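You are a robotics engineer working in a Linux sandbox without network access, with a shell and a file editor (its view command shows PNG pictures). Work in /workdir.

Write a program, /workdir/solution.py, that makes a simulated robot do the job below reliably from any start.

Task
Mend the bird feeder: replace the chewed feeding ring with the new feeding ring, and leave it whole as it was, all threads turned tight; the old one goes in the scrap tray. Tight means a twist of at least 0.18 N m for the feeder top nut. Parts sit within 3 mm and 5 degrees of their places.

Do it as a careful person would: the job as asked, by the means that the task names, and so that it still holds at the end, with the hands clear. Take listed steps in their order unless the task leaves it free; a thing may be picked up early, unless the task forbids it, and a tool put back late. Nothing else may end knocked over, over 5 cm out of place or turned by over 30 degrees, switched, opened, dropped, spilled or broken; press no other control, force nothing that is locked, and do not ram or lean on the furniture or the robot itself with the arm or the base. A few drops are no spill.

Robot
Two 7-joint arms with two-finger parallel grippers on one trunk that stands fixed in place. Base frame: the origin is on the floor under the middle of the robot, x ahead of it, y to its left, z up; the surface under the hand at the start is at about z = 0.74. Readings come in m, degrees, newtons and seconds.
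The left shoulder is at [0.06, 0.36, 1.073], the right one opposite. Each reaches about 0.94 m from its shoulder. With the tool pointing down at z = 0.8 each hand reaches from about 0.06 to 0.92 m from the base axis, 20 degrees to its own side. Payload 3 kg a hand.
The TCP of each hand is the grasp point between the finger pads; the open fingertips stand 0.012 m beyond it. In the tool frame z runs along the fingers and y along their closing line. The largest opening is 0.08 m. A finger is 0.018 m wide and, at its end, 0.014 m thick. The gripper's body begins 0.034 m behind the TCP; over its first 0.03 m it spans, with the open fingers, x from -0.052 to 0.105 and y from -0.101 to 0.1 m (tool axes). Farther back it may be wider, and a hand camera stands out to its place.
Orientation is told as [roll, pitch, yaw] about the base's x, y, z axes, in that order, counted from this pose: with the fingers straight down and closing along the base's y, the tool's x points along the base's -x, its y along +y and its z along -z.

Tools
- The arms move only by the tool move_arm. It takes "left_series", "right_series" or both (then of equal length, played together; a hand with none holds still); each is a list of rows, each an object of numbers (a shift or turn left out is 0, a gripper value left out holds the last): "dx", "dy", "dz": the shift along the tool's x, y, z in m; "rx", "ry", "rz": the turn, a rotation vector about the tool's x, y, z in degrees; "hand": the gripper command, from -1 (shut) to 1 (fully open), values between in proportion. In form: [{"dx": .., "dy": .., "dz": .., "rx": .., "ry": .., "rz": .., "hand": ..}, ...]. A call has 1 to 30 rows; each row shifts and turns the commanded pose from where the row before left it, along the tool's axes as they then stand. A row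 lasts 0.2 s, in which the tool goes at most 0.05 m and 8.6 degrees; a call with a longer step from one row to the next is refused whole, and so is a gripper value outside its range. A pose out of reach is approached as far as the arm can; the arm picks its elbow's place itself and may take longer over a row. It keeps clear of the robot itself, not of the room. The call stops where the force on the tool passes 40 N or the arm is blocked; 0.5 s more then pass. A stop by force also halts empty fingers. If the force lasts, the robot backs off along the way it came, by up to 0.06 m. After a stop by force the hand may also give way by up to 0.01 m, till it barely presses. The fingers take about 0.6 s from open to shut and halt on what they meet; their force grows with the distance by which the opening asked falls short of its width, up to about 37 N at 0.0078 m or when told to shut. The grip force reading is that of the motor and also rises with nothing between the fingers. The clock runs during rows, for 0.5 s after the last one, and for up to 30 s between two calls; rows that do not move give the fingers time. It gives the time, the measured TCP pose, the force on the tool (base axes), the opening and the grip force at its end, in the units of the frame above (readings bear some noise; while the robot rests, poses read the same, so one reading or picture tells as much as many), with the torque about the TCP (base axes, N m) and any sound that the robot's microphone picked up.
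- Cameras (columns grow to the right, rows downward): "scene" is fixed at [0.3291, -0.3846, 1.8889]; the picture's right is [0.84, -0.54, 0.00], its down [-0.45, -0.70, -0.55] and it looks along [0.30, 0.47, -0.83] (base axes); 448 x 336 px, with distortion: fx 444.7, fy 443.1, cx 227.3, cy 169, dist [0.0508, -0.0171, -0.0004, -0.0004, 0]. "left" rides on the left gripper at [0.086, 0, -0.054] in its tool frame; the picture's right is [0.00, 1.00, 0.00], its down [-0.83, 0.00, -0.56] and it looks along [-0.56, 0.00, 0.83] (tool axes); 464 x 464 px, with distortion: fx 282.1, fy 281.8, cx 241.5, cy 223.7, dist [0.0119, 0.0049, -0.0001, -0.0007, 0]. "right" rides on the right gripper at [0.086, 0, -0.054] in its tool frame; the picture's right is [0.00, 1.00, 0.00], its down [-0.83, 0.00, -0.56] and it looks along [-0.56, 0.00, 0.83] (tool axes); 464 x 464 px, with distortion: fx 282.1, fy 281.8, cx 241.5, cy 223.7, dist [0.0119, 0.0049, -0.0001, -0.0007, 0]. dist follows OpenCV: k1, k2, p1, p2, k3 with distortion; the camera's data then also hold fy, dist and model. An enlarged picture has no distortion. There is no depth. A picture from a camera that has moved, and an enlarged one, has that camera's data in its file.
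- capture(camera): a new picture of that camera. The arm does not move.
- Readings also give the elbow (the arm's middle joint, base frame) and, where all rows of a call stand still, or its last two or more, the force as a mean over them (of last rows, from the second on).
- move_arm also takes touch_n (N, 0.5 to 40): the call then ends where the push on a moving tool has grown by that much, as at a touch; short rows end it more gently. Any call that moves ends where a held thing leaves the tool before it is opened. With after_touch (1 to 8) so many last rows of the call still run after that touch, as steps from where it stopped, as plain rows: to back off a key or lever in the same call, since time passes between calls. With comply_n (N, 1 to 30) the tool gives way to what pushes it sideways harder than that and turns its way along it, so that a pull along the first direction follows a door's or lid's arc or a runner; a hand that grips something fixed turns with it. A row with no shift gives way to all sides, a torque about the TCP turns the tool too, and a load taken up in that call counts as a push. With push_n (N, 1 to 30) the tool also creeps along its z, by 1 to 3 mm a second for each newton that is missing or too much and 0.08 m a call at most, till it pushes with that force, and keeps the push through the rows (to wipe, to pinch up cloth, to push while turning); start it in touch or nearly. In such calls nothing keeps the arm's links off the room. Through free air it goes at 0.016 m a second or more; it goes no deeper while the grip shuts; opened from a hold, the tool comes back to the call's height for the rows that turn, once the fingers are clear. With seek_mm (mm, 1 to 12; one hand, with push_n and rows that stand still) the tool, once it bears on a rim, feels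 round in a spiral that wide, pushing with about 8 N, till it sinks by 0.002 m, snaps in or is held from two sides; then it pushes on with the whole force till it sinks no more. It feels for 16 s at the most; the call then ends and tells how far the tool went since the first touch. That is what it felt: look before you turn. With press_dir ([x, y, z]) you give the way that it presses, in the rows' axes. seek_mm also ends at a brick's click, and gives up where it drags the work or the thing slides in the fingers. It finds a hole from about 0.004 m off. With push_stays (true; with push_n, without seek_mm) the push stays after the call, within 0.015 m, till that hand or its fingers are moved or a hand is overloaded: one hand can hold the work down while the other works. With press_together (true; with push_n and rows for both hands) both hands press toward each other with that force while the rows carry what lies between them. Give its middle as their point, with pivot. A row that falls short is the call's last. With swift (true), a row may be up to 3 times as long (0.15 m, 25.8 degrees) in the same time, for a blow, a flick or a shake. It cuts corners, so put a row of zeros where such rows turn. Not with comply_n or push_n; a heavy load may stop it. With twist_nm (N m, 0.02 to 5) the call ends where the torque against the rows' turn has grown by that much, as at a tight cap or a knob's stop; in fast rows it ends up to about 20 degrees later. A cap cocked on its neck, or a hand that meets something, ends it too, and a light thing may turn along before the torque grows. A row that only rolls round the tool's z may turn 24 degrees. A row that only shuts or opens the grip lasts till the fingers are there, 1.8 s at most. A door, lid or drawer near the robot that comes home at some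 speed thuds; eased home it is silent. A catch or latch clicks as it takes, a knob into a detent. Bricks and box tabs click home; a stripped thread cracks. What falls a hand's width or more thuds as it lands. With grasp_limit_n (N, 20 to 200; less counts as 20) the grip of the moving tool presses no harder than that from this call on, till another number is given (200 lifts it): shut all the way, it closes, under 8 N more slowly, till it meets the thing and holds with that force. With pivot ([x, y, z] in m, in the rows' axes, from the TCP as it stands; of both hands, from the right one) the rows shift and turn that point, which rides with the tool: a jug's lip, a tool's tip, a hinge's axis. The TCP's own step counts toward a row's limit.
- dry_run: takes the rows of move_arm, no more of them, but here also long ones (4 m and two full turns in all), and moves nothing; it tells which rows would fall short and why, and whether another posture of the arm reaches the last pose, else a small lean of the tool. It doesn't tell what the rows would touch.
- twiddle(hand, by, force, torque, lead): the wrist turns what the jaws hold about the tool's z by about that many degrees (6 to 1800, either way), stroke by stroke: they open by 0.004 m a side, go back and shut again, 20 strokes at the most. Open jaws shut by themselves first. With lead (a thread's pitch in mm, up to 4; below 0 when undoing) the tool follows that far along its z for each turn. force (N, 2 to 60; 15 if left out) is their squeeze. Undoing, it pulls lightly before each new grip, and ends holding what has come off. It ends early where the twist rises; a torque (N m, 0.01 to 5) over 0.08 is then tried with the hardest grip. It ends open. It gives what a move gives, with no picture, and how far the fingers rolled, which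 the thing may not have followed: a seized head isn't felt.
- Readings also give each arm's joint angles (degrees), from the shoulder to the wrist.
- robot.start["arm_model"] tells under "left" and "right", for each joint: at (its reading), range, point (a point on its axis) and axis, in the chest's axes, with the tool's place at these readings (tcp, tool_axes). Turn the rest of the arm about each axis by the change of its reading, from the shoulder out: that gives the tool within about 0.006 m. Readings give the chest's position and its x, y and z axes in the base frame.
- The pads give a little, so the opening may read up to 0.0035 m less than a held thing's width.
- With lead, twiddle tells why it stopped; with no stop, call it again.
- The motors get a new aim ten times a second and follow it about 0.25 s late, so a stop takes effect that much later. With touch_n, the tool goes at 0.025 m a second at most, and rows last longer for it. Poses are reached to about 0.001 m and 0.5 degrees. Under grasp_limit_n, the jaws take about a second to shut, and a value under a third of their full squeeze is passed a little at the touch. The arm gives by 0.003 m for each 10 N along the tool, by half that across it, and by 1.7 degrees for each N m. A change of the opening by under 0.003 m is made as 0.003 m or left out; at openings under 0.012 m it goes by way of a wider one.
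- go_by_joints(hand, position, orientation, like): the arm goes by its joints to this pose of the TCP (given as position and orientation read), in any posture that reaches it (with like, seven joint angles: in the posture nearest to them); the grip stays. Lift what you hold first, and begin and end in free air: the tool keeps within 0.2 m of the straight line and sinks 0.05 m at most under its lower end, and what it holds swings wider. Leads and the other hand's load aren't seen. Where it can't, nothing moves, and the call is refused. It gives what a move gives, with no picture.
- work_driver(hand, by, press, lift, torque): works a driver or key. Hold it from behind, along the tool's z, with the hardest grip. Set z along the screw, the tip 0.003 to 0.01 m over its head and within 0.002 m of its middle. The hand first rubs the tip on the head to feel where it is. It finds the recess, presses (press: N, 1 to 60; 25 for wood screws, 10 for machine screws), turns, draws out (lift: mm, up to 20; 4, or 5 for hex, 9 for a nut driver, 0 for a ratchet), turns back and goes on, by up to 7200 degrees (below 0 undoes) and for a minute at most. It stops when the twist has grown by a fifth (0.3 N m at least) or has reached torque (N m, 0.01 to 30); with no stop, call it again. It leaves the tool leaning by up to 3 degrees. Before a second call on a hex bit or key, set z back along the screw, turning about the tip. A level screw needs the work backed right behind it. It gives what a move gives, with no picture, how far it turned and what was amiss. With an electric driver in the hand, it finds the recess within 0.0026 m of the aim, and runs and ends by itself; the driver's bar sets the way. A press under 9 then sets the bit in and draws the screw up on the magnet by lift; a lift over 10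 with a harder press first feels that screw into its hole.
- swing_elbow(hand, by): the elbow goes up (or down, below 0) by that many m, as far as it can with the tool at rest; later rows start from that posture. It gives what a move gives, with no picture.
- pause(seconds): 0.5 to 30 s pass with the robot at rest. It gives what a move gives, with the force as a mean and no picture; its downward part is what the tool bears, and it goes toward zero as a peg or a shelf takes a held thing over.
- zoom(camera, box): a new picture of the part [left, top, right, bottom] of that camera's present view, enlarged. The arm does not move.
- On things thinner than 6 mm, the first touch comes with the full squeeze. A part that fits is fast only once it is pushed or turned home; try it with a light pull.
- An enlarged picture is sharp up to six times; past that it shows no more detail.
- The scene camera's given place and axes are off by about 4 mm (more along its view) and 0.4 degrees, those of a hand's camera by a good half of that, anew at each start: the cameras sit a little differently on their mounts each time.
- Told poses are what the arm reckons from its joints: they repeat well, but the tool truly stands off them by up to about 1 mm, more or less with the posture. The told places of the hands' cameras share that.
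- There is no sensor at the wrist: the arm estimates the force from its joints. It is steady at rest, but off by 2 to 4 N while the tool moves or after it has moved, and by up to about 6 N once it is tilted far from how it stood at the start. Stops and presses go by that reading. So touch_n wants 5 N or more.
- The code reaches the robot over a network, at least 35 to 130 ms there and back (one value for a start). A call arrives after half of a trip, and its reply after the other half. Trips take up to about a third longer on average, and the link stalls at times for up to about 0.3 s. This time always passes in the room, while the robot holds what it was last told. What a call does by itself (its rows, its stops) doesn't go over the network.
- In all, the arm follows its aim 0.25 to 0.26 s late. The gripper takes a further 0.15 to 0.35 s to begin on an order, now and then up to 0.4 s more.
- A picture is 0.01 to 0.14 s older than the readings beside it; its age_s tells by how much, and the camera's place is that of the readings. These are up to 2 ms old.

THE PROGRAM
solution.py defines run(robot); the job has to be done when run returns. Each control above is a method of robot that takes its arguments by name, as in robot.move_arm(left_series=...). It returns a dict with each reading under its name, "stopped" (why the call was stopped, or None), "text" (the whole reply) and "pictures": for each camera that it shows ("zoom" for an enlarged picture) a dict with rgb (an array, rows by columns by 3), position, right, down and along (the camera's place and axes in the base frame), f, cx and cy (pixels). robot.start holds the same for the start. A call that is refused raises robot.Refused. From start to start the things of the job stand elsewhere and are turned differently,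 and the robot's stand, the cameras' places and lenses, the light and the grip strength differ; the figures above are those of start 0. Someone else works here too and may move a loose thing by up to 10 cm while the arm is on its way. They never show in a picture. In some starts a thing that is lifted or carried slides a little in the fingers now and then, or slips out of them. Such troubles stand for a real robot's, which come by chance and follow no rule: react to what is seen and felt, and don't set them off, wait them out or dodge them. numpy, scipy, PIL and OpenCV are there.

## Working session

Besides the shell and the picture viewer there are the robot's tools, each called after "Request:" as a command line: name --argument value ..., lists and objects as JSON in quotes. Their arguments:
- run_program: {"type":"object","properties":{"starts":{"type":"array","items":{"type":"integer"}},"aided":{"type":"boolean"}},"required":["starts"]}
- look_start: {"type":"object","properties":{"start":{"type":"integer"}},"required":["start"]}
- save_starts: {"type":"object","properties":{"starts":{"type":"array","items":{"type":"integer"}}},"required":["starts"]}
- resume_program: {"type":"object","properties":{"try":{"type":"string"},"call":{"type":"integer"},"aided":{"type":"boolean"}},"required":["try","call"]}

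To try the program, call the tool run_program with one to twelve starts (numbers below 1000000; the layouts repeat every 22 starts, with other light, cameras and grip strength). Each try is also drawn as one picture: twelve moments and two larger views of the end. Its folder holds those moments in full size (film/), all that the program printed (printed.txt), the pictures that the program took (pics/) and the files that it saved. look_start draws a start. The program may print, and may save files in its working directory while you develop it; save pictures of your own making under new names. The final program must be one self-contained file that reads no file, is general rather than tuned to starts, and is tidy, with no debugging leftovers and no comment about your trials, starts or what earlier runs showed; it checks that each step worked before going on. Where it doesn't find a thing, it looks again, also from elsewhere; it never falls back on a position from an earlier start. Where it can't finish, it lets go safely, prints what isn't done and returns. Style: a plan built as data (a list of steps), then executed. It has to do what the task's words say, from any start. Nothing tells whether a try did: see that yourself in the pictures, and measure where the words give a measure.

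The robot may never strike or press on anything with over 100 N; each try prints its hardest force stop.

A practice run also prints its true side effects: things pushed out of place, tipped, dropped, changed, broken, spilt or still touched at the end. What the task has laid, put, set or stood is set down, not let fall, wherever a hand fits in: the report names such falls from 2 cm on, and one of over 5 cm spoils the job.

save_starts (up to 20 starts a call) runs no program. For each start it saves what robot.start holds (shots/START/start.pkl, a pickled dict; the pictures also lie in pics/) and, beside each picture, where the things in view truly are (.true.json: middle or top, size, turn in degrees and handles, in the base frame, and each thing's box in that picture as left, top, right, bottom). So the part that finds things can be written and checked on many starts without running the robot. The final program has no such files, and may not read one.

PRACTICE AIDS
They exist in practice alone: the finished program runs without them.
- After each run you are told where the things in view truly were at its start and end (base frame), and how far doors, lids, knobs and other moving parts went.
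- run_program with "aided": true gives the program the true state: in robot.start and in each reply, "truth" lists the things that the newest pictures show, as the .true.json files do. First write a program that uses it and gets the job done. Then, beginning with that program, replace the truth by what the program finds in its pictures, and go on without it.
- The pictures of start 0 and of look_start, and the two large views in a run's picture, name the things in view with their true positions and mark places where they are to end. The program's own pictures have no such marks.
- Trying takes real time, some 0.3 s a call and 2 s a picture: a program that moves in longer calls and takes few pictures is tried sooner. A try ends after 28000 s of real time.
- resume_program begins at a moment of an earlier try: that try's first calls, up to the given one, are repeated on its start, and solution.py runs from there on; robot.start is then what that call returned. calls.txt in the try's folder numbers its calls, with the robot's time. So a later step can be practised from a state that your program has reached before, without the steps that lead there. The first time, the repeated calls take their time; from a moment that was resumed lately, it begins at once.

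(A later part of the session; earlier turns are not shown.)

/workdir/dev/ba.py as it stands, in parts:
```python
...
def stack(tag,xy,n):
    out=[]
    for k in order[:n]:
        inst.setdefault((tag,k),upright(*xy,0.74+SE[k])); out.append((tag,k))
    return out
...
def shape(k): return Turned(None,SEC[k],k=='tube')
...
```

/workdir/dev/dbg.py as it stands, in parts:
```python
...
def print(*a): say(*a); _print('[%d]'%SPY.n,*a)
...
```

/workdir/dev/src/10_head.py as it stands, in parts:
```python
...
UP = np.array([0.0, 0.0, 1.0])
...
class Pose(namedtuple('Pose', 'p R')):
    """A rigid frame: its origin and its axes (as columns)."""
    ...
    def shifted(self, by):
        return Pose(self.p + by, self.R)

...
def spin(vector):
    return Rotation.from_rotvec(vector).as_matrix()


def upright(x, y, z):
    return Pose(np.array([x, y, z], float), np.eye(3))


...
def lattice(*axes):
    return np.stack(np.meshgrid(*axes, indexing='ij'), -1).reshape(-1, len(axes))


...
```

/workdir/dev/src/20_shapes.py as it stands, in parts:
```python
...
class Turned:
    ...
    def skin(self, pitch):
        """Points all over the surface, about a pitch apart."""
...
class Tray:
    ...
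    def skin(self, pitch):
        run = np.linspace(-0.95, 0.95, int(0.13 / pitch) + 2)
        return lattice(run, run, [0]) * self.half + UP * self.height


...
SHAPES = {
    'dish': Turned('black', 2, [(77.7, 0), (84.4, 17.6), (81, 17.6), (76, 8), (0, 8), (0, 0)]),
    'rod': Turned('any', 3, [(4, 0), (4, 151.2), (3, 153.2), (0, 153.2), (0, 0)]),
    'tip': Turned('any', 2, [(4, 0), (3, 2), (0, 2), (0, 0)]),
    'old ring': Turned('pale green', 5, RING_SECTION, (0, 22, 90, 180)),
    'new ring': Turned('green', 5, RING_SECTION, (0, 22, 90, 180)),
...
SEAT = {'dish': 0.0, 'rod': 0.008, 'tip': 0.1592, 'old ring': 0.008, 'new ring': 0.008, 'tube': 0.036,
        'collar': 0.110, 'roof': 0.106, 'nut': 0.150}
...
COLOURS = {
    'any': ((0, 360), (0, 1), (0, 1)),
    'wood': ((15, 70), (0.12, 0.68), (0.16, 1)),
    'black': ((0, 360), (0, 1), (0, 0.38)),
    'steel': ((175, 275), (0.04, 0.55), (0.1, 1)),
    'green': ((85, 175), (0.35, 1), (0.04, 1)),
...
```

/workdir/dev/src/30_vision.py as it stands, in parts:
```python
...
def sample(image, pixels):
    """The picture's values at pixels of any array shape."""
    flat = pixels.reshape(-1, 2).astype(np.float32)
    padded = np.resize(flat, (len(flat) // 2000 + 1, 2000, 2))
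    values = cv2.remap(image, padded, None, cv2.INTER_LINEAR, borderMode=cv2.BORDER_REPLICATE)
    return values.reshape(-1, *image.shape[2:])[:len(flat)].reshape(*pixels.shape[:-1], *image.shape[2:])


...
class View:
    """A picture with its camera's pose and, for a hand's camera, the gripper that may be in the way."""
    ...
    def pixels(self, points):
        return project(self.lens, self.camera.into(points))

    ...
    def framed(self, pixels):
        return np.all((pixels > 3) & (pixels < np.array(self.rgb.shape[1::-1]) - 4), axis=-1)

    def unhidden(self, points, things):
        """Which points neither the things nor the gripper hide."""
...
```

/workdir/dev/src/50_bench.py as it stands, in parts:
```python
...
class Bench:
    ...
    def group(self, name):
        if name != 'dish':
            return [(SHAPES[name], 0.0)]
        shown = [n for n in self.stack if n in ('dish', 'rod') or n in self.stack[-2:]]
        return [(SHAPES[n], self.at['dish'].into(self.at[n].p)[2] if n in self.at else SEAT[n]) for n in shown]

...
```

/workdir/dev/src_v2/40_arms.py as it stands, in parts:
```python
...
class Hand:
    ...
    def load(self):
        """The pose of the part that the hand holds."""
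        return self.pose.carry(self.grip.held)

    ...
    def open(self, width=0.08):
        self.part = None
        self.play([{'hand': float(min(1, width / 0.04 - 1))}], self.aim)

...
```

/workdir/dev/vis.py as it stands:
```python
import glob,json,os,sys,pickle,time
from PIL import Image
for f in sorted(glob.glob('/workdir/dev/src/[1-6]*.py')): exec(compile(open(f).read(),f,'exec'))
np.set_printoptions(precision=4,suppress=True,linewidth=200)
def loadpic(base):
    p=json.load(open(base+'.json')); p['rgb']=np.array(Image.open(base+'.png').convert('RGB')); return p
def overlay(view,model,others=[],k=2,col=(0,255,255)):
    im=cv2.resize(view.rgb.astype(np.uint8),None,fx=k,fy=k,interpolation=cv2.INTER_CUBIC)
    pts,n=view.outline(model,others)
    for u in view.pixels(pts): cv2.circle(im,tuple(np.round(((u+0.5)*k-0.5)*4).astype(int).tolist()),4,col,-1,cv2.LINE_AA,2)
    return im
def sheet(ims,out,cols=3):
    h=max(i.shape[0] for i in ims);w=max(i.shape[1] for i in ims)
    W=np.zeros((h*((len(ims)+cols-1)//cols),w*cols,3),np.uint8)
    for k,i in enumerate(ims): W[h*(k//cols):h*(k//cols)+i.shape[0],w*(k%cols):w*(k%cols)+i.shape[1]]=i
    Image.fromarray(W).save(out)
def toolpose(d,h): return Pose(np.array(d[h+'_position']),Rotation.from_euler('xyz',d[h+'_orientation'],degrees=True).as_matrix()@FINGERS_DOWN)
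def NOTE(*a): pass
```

```bash
cd /workdir/dev; python - <<'E'
from vis import *
seen=pickle.load(open('surveys.pkl','rb'))
spots=lattice(np.arange(0.45,0.8,0.01),np.arange(-0.45,0.45,0.01),[0.74])
ims=[]
for n,k in ((100,1),(100,3),(58,1),(53,2),(74,8),(21,8),(93,8),(108,8),(47,8),(72,8),(13,1),(73,5)):
    v=View(loadpic(seen[n][1][k][:-5])); px=v.pixels(spots); px=px[v.framed(px)]
    print(n,k,len(px),np.median(sample(v.rgb,px),axis=0))
    im=v.rgb.astype(np.uint8).copy()
    for u in px[::7]: cv2.circle(im,tuple(u.astype(int).tolist()),1,(255,0,0),-1)
    ims.append(im)
sheet(ims,'m.png',4)
E
```

```text
100 1 965 [146.127  148.9375 140.5938]
100 3 2298 [144.082  148.6816 141.2188]
58 1 967 [202.4355 191.7949 172.375 ]
53 2 1778 [182.2988 171.8262 156.8179]
74 8 2607 [197.0098 206.0293 221.5703]
21 8 2176 [183.8438 188.5469 202.6523]
93 8 2696 [200.5254 204.4902 215.2085]
108 8 2825 [178.4688 175.5312 182.3906]
47 8 2776 [220.4277 209.7578 215.2402]
72 8 2954 [181.     176.9961 180.8389]
13 1 969 [144.4199 112.4141  83.5078]
73 5 1006 [153.9629 114.5586  76.6299]
```

View /workdir/dev/m.png

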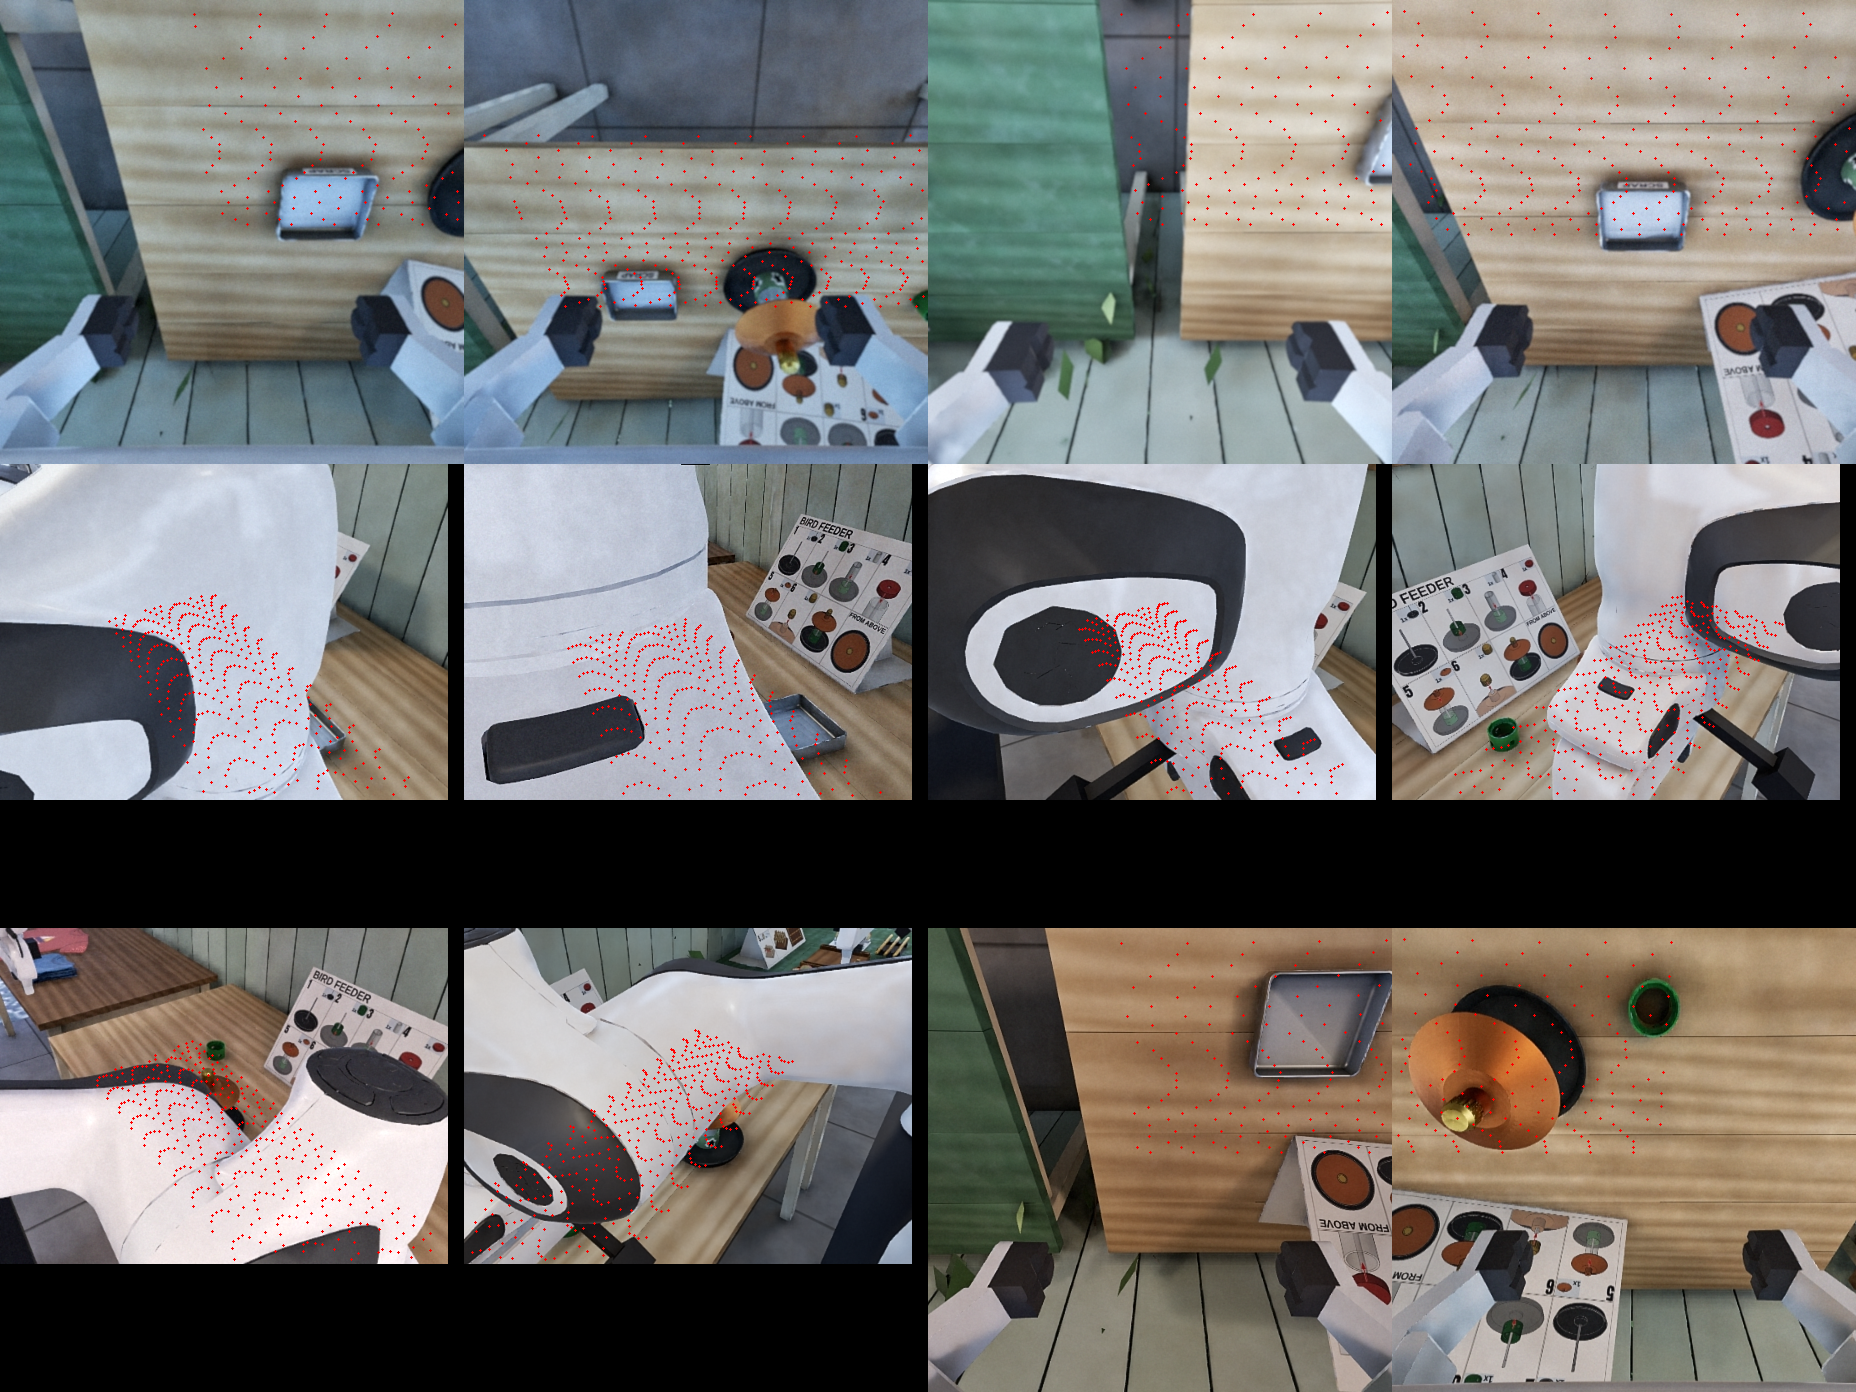

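```bash
cd /workdir/dev; cat > t17.py <<'E'
"""collect skin colours of all things, with each camera's wood colour -> colours.pkl"""
import re
from vis import *
seen=pickle.load(open('surveys.pkl','rb'))
spots=lattice(np.arange(0.45,0.8,0.01),np.arange(-0.45,0.45,0.01),[0.74])
def col(views):
    colours=np.vstack([sample(v.rgb,v.pixels(spots))[v.framed(v.pixels(spots))] for v in views])+1
    w=colours[:,0]/colours[:,2]
    return np.median(colours[w>=np.median(w)],axis=0), np.median(colours,axis=0)
def truth_of(n):
    T={}
    for f in glob.glob(f'/workdir/shots/{n%22}/pics/*.true.json'):
        j=json.load(open(f))
        for t in (j if isinstance(j,list) else j.get('things',j)): T[t['name']]=t
    return T
out=[]
def add(n,cam,kind,name,v,pose,others,wood):
    sh=SHAPES[name]; skin=pose.out(sh.skin(sh.radius/3)); ok=v.unhidden(skin,[(sh,pose)]+others)&v.framed(v.pixels(skin))
    if ok.sum()>10: out.append(dict(n=n,cam=cam,kind=kind,name=name,rgb=sample(cv2.GaussianBlur(v.rgb,(0,0),1.0),v.pixels(skin[ok])),wood=wood))
for n,(d,fs) in sorted(seen.items()):
    V=[View(loadpic(f[:-5])) for f in fs]; W={'right':col(V[:4]),'left':col(V[4:8])}; T=truth_of(n)
    dish=upright(*T['bird feeder dish']['centre'][:2],0.74); stack=[(SHAPES[k],dish.shifted(UP*SEAT[k])) for k in ('old ring','roof','nut')]
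    tray=Pose(np.array([*T['scrap tray']['centre'][:2],0.74]),spin(UP*np.radians(T['scrap tray']['yaw'])))
    for k,v in enumerate(V[:8]):
        cam='right' if k<4 else 'left'
        add(n,cam,'survey','tray',v,tray,stack,W[cam]); add(n,cam,'survey','dish',v,dish,stack,W[cam])
        add(n,cam,'survey','new ring',v,upright(*T['new feeding ring']['centre'][:2],0.74),stack,W[cam]); add(n,cam,'survey','roof',v,stack[1][1],stack,W[cam])
        px=v.pixels(spots[::5]); ok=v.framed(px)
        for p in (dish.p,tray.p): ok&=np.linalg.norm(spots[::5]-p,axis=1)>0.17
        if ok.sum()>30: out.append(dict(n=n,cam=cam,kind='survey',name='wood',rgb=sample(cv2.GaussianBlur(v.rgb,(0,0),1.0),px[ok]),wood=W[cam]))
    if not os.path.exists(d+'/log.txt'): continue
    calls=[int(l.split()[0]) for l in open(d+'/calls.txt') if l.split()[-1] in('zoom','capture')]
    pics=[p for p in sorted(glob.glob(d+'/pics/*.png')) if '/000_' not in p]
    if len(calls)!=len(pics): continue
    pic=dict(zip(calls,pics))
    for l in open(d+'/log.txt'):
        m=re.match(r'\[(\d+) .*seen (old ring|new ring|collar|roof|nut|tray) \[(.*?)\] lean (\S+).*yaw (\S+)',l)
        if m and float(m.group(4))<3 and int(m.group(1)) in pic:
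            p=loadpic(pic[int(m.group(1))][:-4]); v=View(p); name=m.group(2)
            cam='left' if abs(p['rgb'].shape[0]-V[4].rgb.shape[0])<1 and V[4].rgb.shape!=V[0].rgb.shape else None
            cam='right' if (name=='tray' or name=='old ring' and int(m.group(1))>300) else 'left'
            pose=Pose(np.array(m.group(3).split(),float),spin(UP*np.radians(float(m.group(5)))))
            add(n,cam,'close',name,v,pose,[],W[cam])
pickle.dump(out,open('colours.pkl','wb')); print(len(out))
E
time python t17.py
cat > t18.py <<'E'
from vis import *
D=pickle.load(open('colours.pkl','rb')); np.set_printoptions(precision=2)
def hsv(d,mode):
    g=1 if mode==0 else np.array([158,132,103])/d['wood'][0]
    if mode==2: g=g/g[1]
    return cv2.cvtColor(np.float32(np.minimum(d['rgb']*g,255)/255)[None],cv2.COLOR_RGB2HSV)[0]
def share(x,c):
    (h0,h1),(s0,s1),(v0,v1)=COLOURS[c]; h,s,v=x.T
    return np.mean(((h-h0)%360<=h1-h0)&(s>=s0)&(s<=s1)&(v>=v0)&(v<=v1))
for key in sorted({(d['kind'],d['name']) for d in D}):
    S=[d for d in D if (d['kind'],d['name'])==key]; c='wood' if key[1]=='wood' else SHAPES[key[1]].colour
    print(key,len(S),*['| %s'%np.percentile([share(hsv(d,m),c) for d in S],[0,1,5,50]) for m in (0,1,2)])
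    for m in (0,1):
        med=np.array([np.median(hsv(d,m),axis=0) for d in S]); print('     ',m,'h',np.percentile(med[:,0],[0,2,50,98,100]).round(),'s',np.percentile(med[:,1],[0,2,50,98,100]),'v',np.percentile(med[:,2],[0,2,50,98,100]))
S=[d for d in D if d['name']=='wood']
for c in COLOURS: print('wood as',c,*[np.percentile([share(hsv(d,m),c) for d in S],[50,95,100]) for m in (0,1)])
E
python t18.py
```

```text
5523
('close', 'collar') 327 | [0.77 0.82 0.85 0.94] | [0.77 0.82 0.85 0.94] | [0.77 0.82 0.85 0.94]
      0 h [  1.   3. 354. 358. 359.] s [0.43 0.45 0.54 0.65 0.66] v [0.33 0.52 0.67 0.86 0.91]
      1 h [  3. 350. 354. 358. 358.] s [0.46 0.47 0.54 0.61 0.64] v [0.37 0.56 0.69 0.81 0.87]
('close', 'new ring') 290 | [0.46 0.49 0.57 0.74] | [0.47 0.5  0.57 0.74] | [0.47 0.5  0.57 0.74]
      0 h [ 78. 104. 137. 148. 153.] s [0.44 0.52 0.67 0.75 0.78] v [0.12 0.15 0.25 0.37 0.44]
      1 h [ 88. 105. 138. 145. 150.] s [0.45 0.52 0.67 0.76 0.77] v [0.14 0.17 0.26 0.37 0.42]
('close', 'nut') 976 | [0.52 0.56 0.64 0.83] | [0.49 0.56 0.63 0.83] | [0.49 0.55 0.63 0.83]
      0 h [31. 33. 39. 47. 54.] s [0.29 0.38 0.59 0.74 0.79] v [0.27 0.31 0.45 0.69 0.82]
      1 h [33. 35. 40. 46. 50.] s [0.26 0.37 0.58 0.72 0.78] v [0.3  0.35 0.47 0.68 0.79]
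('close', 'old ring') 327 | [0.56 0.6  0.63 0.76] | [0.55 0.59 0.63 0.75] | [0.55 0.59 0.63 0.74]
      0 h [ 88.  99. 132. 156. 161.] s [0.24 0.26 0.32 0.4  0.66] v [0.13 0.18 0.31 0.45 0.58]
      1 h [ 68.  70. 129. 154. 165.] s [0.26 0.27 0.31 0.39 0.66] v [0.16 0.21 0.31 0.42 0.47]
('close', 'roof') 1053 | [0.45 0.57 0.63 0.83] | [0.47 0.56 0.62 0.82] | [0.53 0.58 0.63 0.82]
      0 h [19. 21. 24. 31. 36.] s [0.33 0.51 0.62 0.71 0.74] v [0.33 0.38 0.51 0.74 0.92]
      1 h [20. 22. 24. 31. 37.] s [0.37 0.53 0.61 0.68 0.72] v [0.38 0.42 0.53 0.7  0.76]
('close', 'tray') 69 | [0.53 0.57 0.64 0.86] | [0.47 0.51 0.58 0.83] | [0.47 0.51 0.58 0.83]
      0 h [198. 206. 214. 225. 231.] s [0.1  0.1  0.19 0.31 0.35] v [0.37 0.38 0.51 0.73 0.74]
      1 h [208. 209. 216. 224. 228.] s [0.05 0.07 0.17 0.24 0.27] v [0.37 0.38 0.47 0.63 0.65]
('survey', 'dish') 479 | [0.09 0.24 0.72 0.87] | [0.06 0.22 0.71 0.87] | [0.09 0.25 0.72 0.87]
      0 h [ 25.  28. 203. 224. 256.] s [0.07 0.1  0.23 0.44 0.65] v [0.06 0.07 0.12 0.46 0.69]
      1 h [ 26.  32. 201. 215. 222.] s [0.07 0.09 0.21 0.39 0.66] v [0.07 0.08 0.12 0.49 0.67]
('survey', 'new ring') 378 | [0.   0.   0.   0.72] | [0.   0.   0.   0.73] | [0.   0.   0.   0.73]
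      0 h [ 21.  24. 121. 179. 280.] s [0.1  0.19 0.57 0.71 0.75] v [0.05 0.12 0.26 0.69 0.79]
      1 h [ 22.  24. 121. 178. 275.] s [0.05 0.2  0.57 0.7  0.73] v [0.06 0.13 0.28 0.66 0.71]
('survey', 'roof') 426 | [0.16 0.22 0.37 0.87] | [0.21 0.26 0.41 0.87] | [0.21 0.26 0.41 0.87]
      0 h [ 18.  21.  24. 220. 235.] s [0.1  0.15 0.59 0.7  0.76] v [0.22 0.35 0.53 0.74 0.87]
      1 h [ 20.  22.  24. 221. 231.] s [0.02 0.13 0.59 0.67 0.71] v [0.23 0.4  0.54 0.68 0.75]
('survey', 'tray') 483 | [0.27 0.47 0.58 0.78] | [0.   0.08 0.28 0.75] | [0.   0.08 0.28 0.75]
      0 h [ 59. 203. 214. 227. 244.] s [0.06 0.08 0.19 0.34 0.39] v [0.25 0.39 0.58 0.79 0.93]
      1 h [ 31.  52. 215. 226. 236.] s [0.02 0.04 0.17 0.31 0.39] v [0.32 0.4  0.55 0.73 0.83]
('survey', 'wood') 715 | [0.02 0.53 0.69 0.95] | [0.61 0.64 0.8  0.95] | [0.61 0.64 0.8  0.95]
      0 h [ 26.  28.  34.  44. 111.] s [0.05 0.16 0.28 0.41 0.45] v [0.41 0.51 0.65 0.83 0.99]
      1 h [31. 32. 33. 37. 40.] s [0.19 0.22 0.31 0.34 0.34] v [0.49 0.58 0.65 0.73 0.75]
wood as any [1. 1. 1.] [1. 1. 1.]
wood as wood [0.95 1.   1.  ] [0.95 1.   1.  ]
wood as black [0.03 0.22 0.39] [0.03 0.22 0.37]
wood as steel [0.   0.13 0.39] [0.   0.09 0.25]
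wood as green [0.   0.04 0.08] [0.   0.04 0.08]
wood as pale green [0.   0.07 0.22] [0.   0.07 0.19]
wood as red [0.   0.   0.06] [0.   0.   0.06]
wood as copper [0.35 0.95 1.  ] [0.53 0.73 0.85]
wood as brass [0.73 1.   1.  ] [0.87 0.99 1.  ]
real	1m6.183s
user	0m58.927s
sys	0m1.969s
```

```bash
cd /workdir/dev; ls; wc -l src/*; cat src/10_head.py src/20_shapes.py
```

```text
a.txt
b.txt
ba.py
build.sh
colours.pkl
dbg.py
e1.py
e10.py
e11.py
e12.py
e13.py
e14.py
e2.py
e3.py
e4.py
e5.py
e6.py
e7.py
e8.py
e9.py
ed.py
geo.py
kin.py
lg.py
lib.py
m.png
m2.png
m3.png
mk.sh
mkdrop.py
mkres.py
mont.py
p.py
res.py
ringviews.pkl
scenes0.png
scenes1.png
sec.json
sm.py
src
src_v1
src_v2
surveys.pkl
t1.py
t10.py
t11.py
t12.py
t13.py
t14.py
t15.py
t16.py
t17.py
t18.py
t2.py
t3.py
t4.py
t5.py
t6.py
t7.py
t8.py
t9.py
vis.py
x1.py
x2.py
x3.py
x4.py
x5.py
xa.py
xj.py
   91 src/10_head.py
  137 src/20_shapes.py
  276 src/30_vision.py
   66 src/35_table.py
  275 src/40_arms.py
   50 src/45_grips.py
  402 src/50_bench.py
  567 src/60_job.py
 1864 total
"""Mend the bird feeder: strip it, swap the feeding ring, build it up again and tighten the nut."""
import contextlib
import copy
import itertools
from collections import namedtuple
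from operator import itemgetter

import cv2
import numpy as np
from scipy.ndimage import gaussian_filter1d
from scipy.spatial.transform import Rotation

UP = np.array([0.0, 0.0, 1.0])
CIRCLE = np.arange(12) * np.pi / 6
FINGERS_DOWN = np.diag([-1.0, 1.0, -1.0])
first = itemgetter(0)


class Trouble(Exception):
    """A step did not work out."""


class OutOfReach(Trouble):
    """An arm stayed short of where it was sent."""


# ---------------------------------------------------------------- geometry

class Pose(namedtuple('Pose', 'p R')):
    """A rigid frame: its origin and its axes (as columns)."""

    def out(self, points):
        return np.asarray(points) @ self.R.T + self.p

    def into(self, points):
        return (np.asarray(points) - self.p) @ self.R

    def carry(self, other):
        return Pose(self.out(other.p), self.R @ other.R)

    def inverse(self):
        return Pose(-self.p @ self.R, self.R.T)

    def shifted(self, by):
        return Pose(self.p + by, self.R)

    @property
    def axis(self):
        return self.R[:, 2]

    @property
    def lean(self):
        return angle(self.axis, UP)


def spin(vector):
    return Rotation.from_rotvec(vector).as_matrix()


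def upright(x, y, z):
    return Pose(np.array([x, y, z], float), np.eye(3))


def unit(v):
    return v / (np.linalg.norm(v, axis=-1, keepdims=True) + 1e-12)


def angle(a, b):
    """Between two unit vectors, in degrees."""
    return np.degrees(np.arccos(np.clip(a @ b, -1, 1)))


def around(radius, height, angles):
    return np.stack(np.broadcast_arrays(radius * np.cos(angles), radius * np.sin(angles), height), -1)


def lattice(*axes):
    return np.stack(np.meshgrid(*axes, indexing='ij'), -1).reshape(-1, len(axes))


def longest_run(values, test):
    return max((list(run) for good, run in itertools.groupby(values, test) if good), key=len, default=[])


def disc(radius, step):
    """Level offsets within a radius."""
    line = np.arange(-round(radius / step), round(radius / step) + 1) * step
    points = lattice(line, line, [0.0])
    return points[np.linalg.norm(points, axis=1) <= radius + 1e-9]


# ---------------------------------------------------------------- the things

class Turned:
    """A solid of revolution, given by its half section as (radius, height) corners in mm.

    The first `rims` corners show as edges in a picture. It may come to rest at any of its `leans`.
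    """
    GRAIN = 0.00025
    least_edges = 0.33

    def __init__(self, colour, rims, section, leans=(0,), clear=False):
        self.colour, self.rims, self.leans, self.clear = colour, rims, leans, clear
        self.section = np.array(section) / 1000
        self.radius, self.height = self.section.max(0)
        self.size = np.hypot(self.radius, self.height / 2)
        body = np.zeros((int(self.height / self.GRAIN) + 4, int(self.radius / self.GRAIN) + 4), np.uint8)
        cv2.fillPoly(body, [np.round(self.section / self.GRAIN + [0, 1]).astype(np.int32)], 1)
        self.core = cv2.erode(body, np.ones((5, 5), np.uint8))
        self.sides = list(zip(self.section, np.roll(self.section, -1, axis=0)))

    def resting(self, lean, yaw=0.0):
        """Its pose when it leans that much on a level top, with its middle over the origin."""
        R = spin(UP * np.radians(yaw)) @ spin([0, np.radians(lean), 0])
        depth = np.max(self.section @ [np.hypot(*R[:2, 2]), -R[2, 2]])
        return Pose(UP * depth - R[:, 2] * [1, 1, 0] * self.height / 2, R)

    def rests(self):
        yaws = range(0, 180, 10) if self.clear else range(0, 360, 20)   # the clear tube is the same from either end
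        return [self.resting(lean, yaw) for lean in self.leans for yaw in (yaws if lean % 180 else [0])]

    def blocks(self, points):
        """Which points lie inside the opaque material."""
        x, y, z = np.moveaxis(points / self.GRAIN, -1, 0)
        row = np.clip(z + 1.5, 0, self.core.shape[0] - 1).astype(int)
        col = np.clip(np.hypot(x, y) + 0.5, 0, self.core.shape[1] - 1).astype(int)
        return (self.core[row, col] > 0) & (not self.clear)

    def distance(self, points):
        """How far points are from the solid, with its hollows taken as filled."""
        here = np.column_stack([np.hypot(points[:, 0], points[:, 1]), points[:, 2]])
        gap = np.full(len(here), np.inf)
        for a, b in self.sides:
            near = a + np.clip((here - a) @ (b - a) / ((b - a) @ (b - a)), 0, 1)[:, None] * (b - a)
            gap = np.minimum(gap, np.linalg.norm(np.maximum(here - near, 0), axis=1))
        return np.maximum(gap, -here[:, 1])

    def edges(self, eye):
        """Points on the rims, and on the outline as seen from the eye, with their tangents."""
        points, tangents = [], []
        for r, z in self.section[:self.rims]:
            angles = np.linspace(0, 2 * np.pi, int(np.clip(r * 1800, 24, 90)), endpoint=False)
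            points.append(around(r, z, angles))
            tangents.append(around(1.0, 0.0, angles + np.pi / 2))
        for (r0, z0), (r1, z1) in self.sides[:self.rims - 1]:
            if z1 - z0 < 0.005:
                continue
            graze = (r0 + (r1 - r0) * (eye[2] - z0) / (z1 - z0)) / (np.hypot(*eye[:2]) + 1e-9)
            for side in (-1, 1) if abs(graze) < 0.9 else ():
                bearing = np.arctan2(eye[1], eye[0]) + side * np.arccos(graze)
                a, b = around(r0, z0, bearing), around(r1, z1, bearing)
                share = np.linspace(0.1, 0.9, int(np.clip((z1 - z0) * 400, 4, 14)))[:, None]
                points.append(a + share * (b - a))
                tangents.append(np.tile(unit(b - a), (len(share), 1)))
        return np.vstack(points), np.vstack(tangents)

    def corners(self):
        return np.vstack([around(r, z, np.arange(36) * np.pi / 18) for r, z in self.section])

    def skin(self, pitch):
        """Points all over the surface, about a pitch apart."""
        points = []
        for a, b in self.sides:
            count = max(1, round(np.linalg.norm(b - a) / pitch))
            for r, z in a + (np.arange(count)[:, None] + 0.5) / count * (b - a):
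                points.append(around(r, z, np.linspace(0, 2 * np.pi, int(2 * np.pi * r / pitch) + 3)[1:]))
        return np.vstack(points)


class Tray:
    """The scrap tray: a shallow box with its long side along x."""
    colour, clear, radius, height, floor = 'steel', False, 0.085, 0.03, 0.004
    least_edges = 0.7
    half = np.array([0.064, 0.054, 0.0])

    def rests(self):
        return [Pose(np.zeros(3), spin(UP * np.radians(yaw))) for yaw in range(0, 180, 15)]

    def blocks(self, points):
        return np.zeros(points.shape[:-1], bool)

    def distance(self, points):
        return np.linalg.norm(np.maximum(np.abs(points) - self.half - UP * self.height, 0), axis=1)

    def edges(self, eye):
        run = np.linspace(-0.8, 0.8, 14)
        long, short = lattice(run, [-1, 1], [0]), lattice([-1, 1], run, [0])
        tangents = np.repeat(np.eye(3)[:2], len(long), axis=0)
        return np.vstack([long, short]) * self.half + UP * self.height, tangents

    def skin(self, pitch):
        run = np.linspace(-0.95, 0.95, int(0.13 / pitch) + 2)
        return lattice(run, run, [0]) * self.half + UP * self.height


RING_SECTION = [(28.1, 0), (28.05, 35.9), (25.8, 35.9), (24.6, 28.3), (20.3, 28.3), (20.5, 0)]
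PORT_HEIGHT, PORT_RADIUS, RING_WALLS = 0.0147, 0.0057, (0.0204, 0.0281)
SHAPES = {
    'dish': Turned('black', 2, [(77.7, 0), (84.4, 17.6), (81, 17.6), (76, 8), (0, 8), (0, 0)]),
    'rod': Turned('any', 3, [(4, 0), (4, 151.2), (3, 153.2), (0, 153.2), (0, 0)]),
    'tip': Turned('any', 2, [(4, 0), (3, 2), (0, 2), (0, 0)]),
    'old ring': Turned('pale green', 5, RING_SECTION, (0, 22, 90, 180)),
    'new ring': Turned('green', 5, RING_SECTION, (0, 22, 90, 180)),
    'tube': Turned('any', 4, [(24.35, 0), (24.35, 80), (21.2, 80), (21.2, 0)], (0, 90), clear=True),
    'collar': Turned('red', 6, [(16.5, 0), (19.2, 0), (20.8, 5.9), (26.9, 5.9), (26.9, 17.8), (4.4, 17.8),
                                (4.4, 5.9), (16.5, 5.9)], (0, 90, 180)),
    'roof': Turned('copper', 6, [(71.1, 0), (71.1, 1.4), (29.4, 24.5), (12.9, 24.5), (12.9, 43.4), (4.4, 43.4),
                                 (4.4, 22), (28, 22), (68, 0)], (0, 144)),
    'nut': Turned('brass', 4, [(4.2, 0), (13.5, 0), (13.1, 15.5), (10, 20.4), (0, 23), (0, 0)], (0, 90, 158)),
    'tray': Tray(),
}
# Height of each part's foot over the foot of the dish when the feeder is whole.
SEAT = {'dish': 0.0, 'rod': 0.008, 'tip': 0.1592, 'old ring': 0.008, 'new ring': 0.008, 'tube': 0.036,
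        'collar': 0.110, 'roof': 0.106, 'nut': 0.150}
# Hue range in degrees, saturation range, brightness range.
COLOURS = {
    'any': ((0, 360), (0, 1), (0, 1)),
    'wood': ((15, 70), (0.12, 0.68), (0.16, 1)),
    'black': ((0, 360), (0, 1), (0, 0.38)),
    'steel': ((175, 275), (0.04, 0.55), (0.1, 1)),
    'green': ((85, 175), (0.35, 1), (0.04, 1)),
    'pale green': ((60, 185), (0.1, 0.75), (0.08, 1)),
    'red': ((330, 378), (0.3, 1), (0.12, 1)),
    'copper': ((3, 42), (0.3, 1), (0.12, 1)),
    'brass': ((20, 75), (0.25, 1), (0.1, 1)),
}
```

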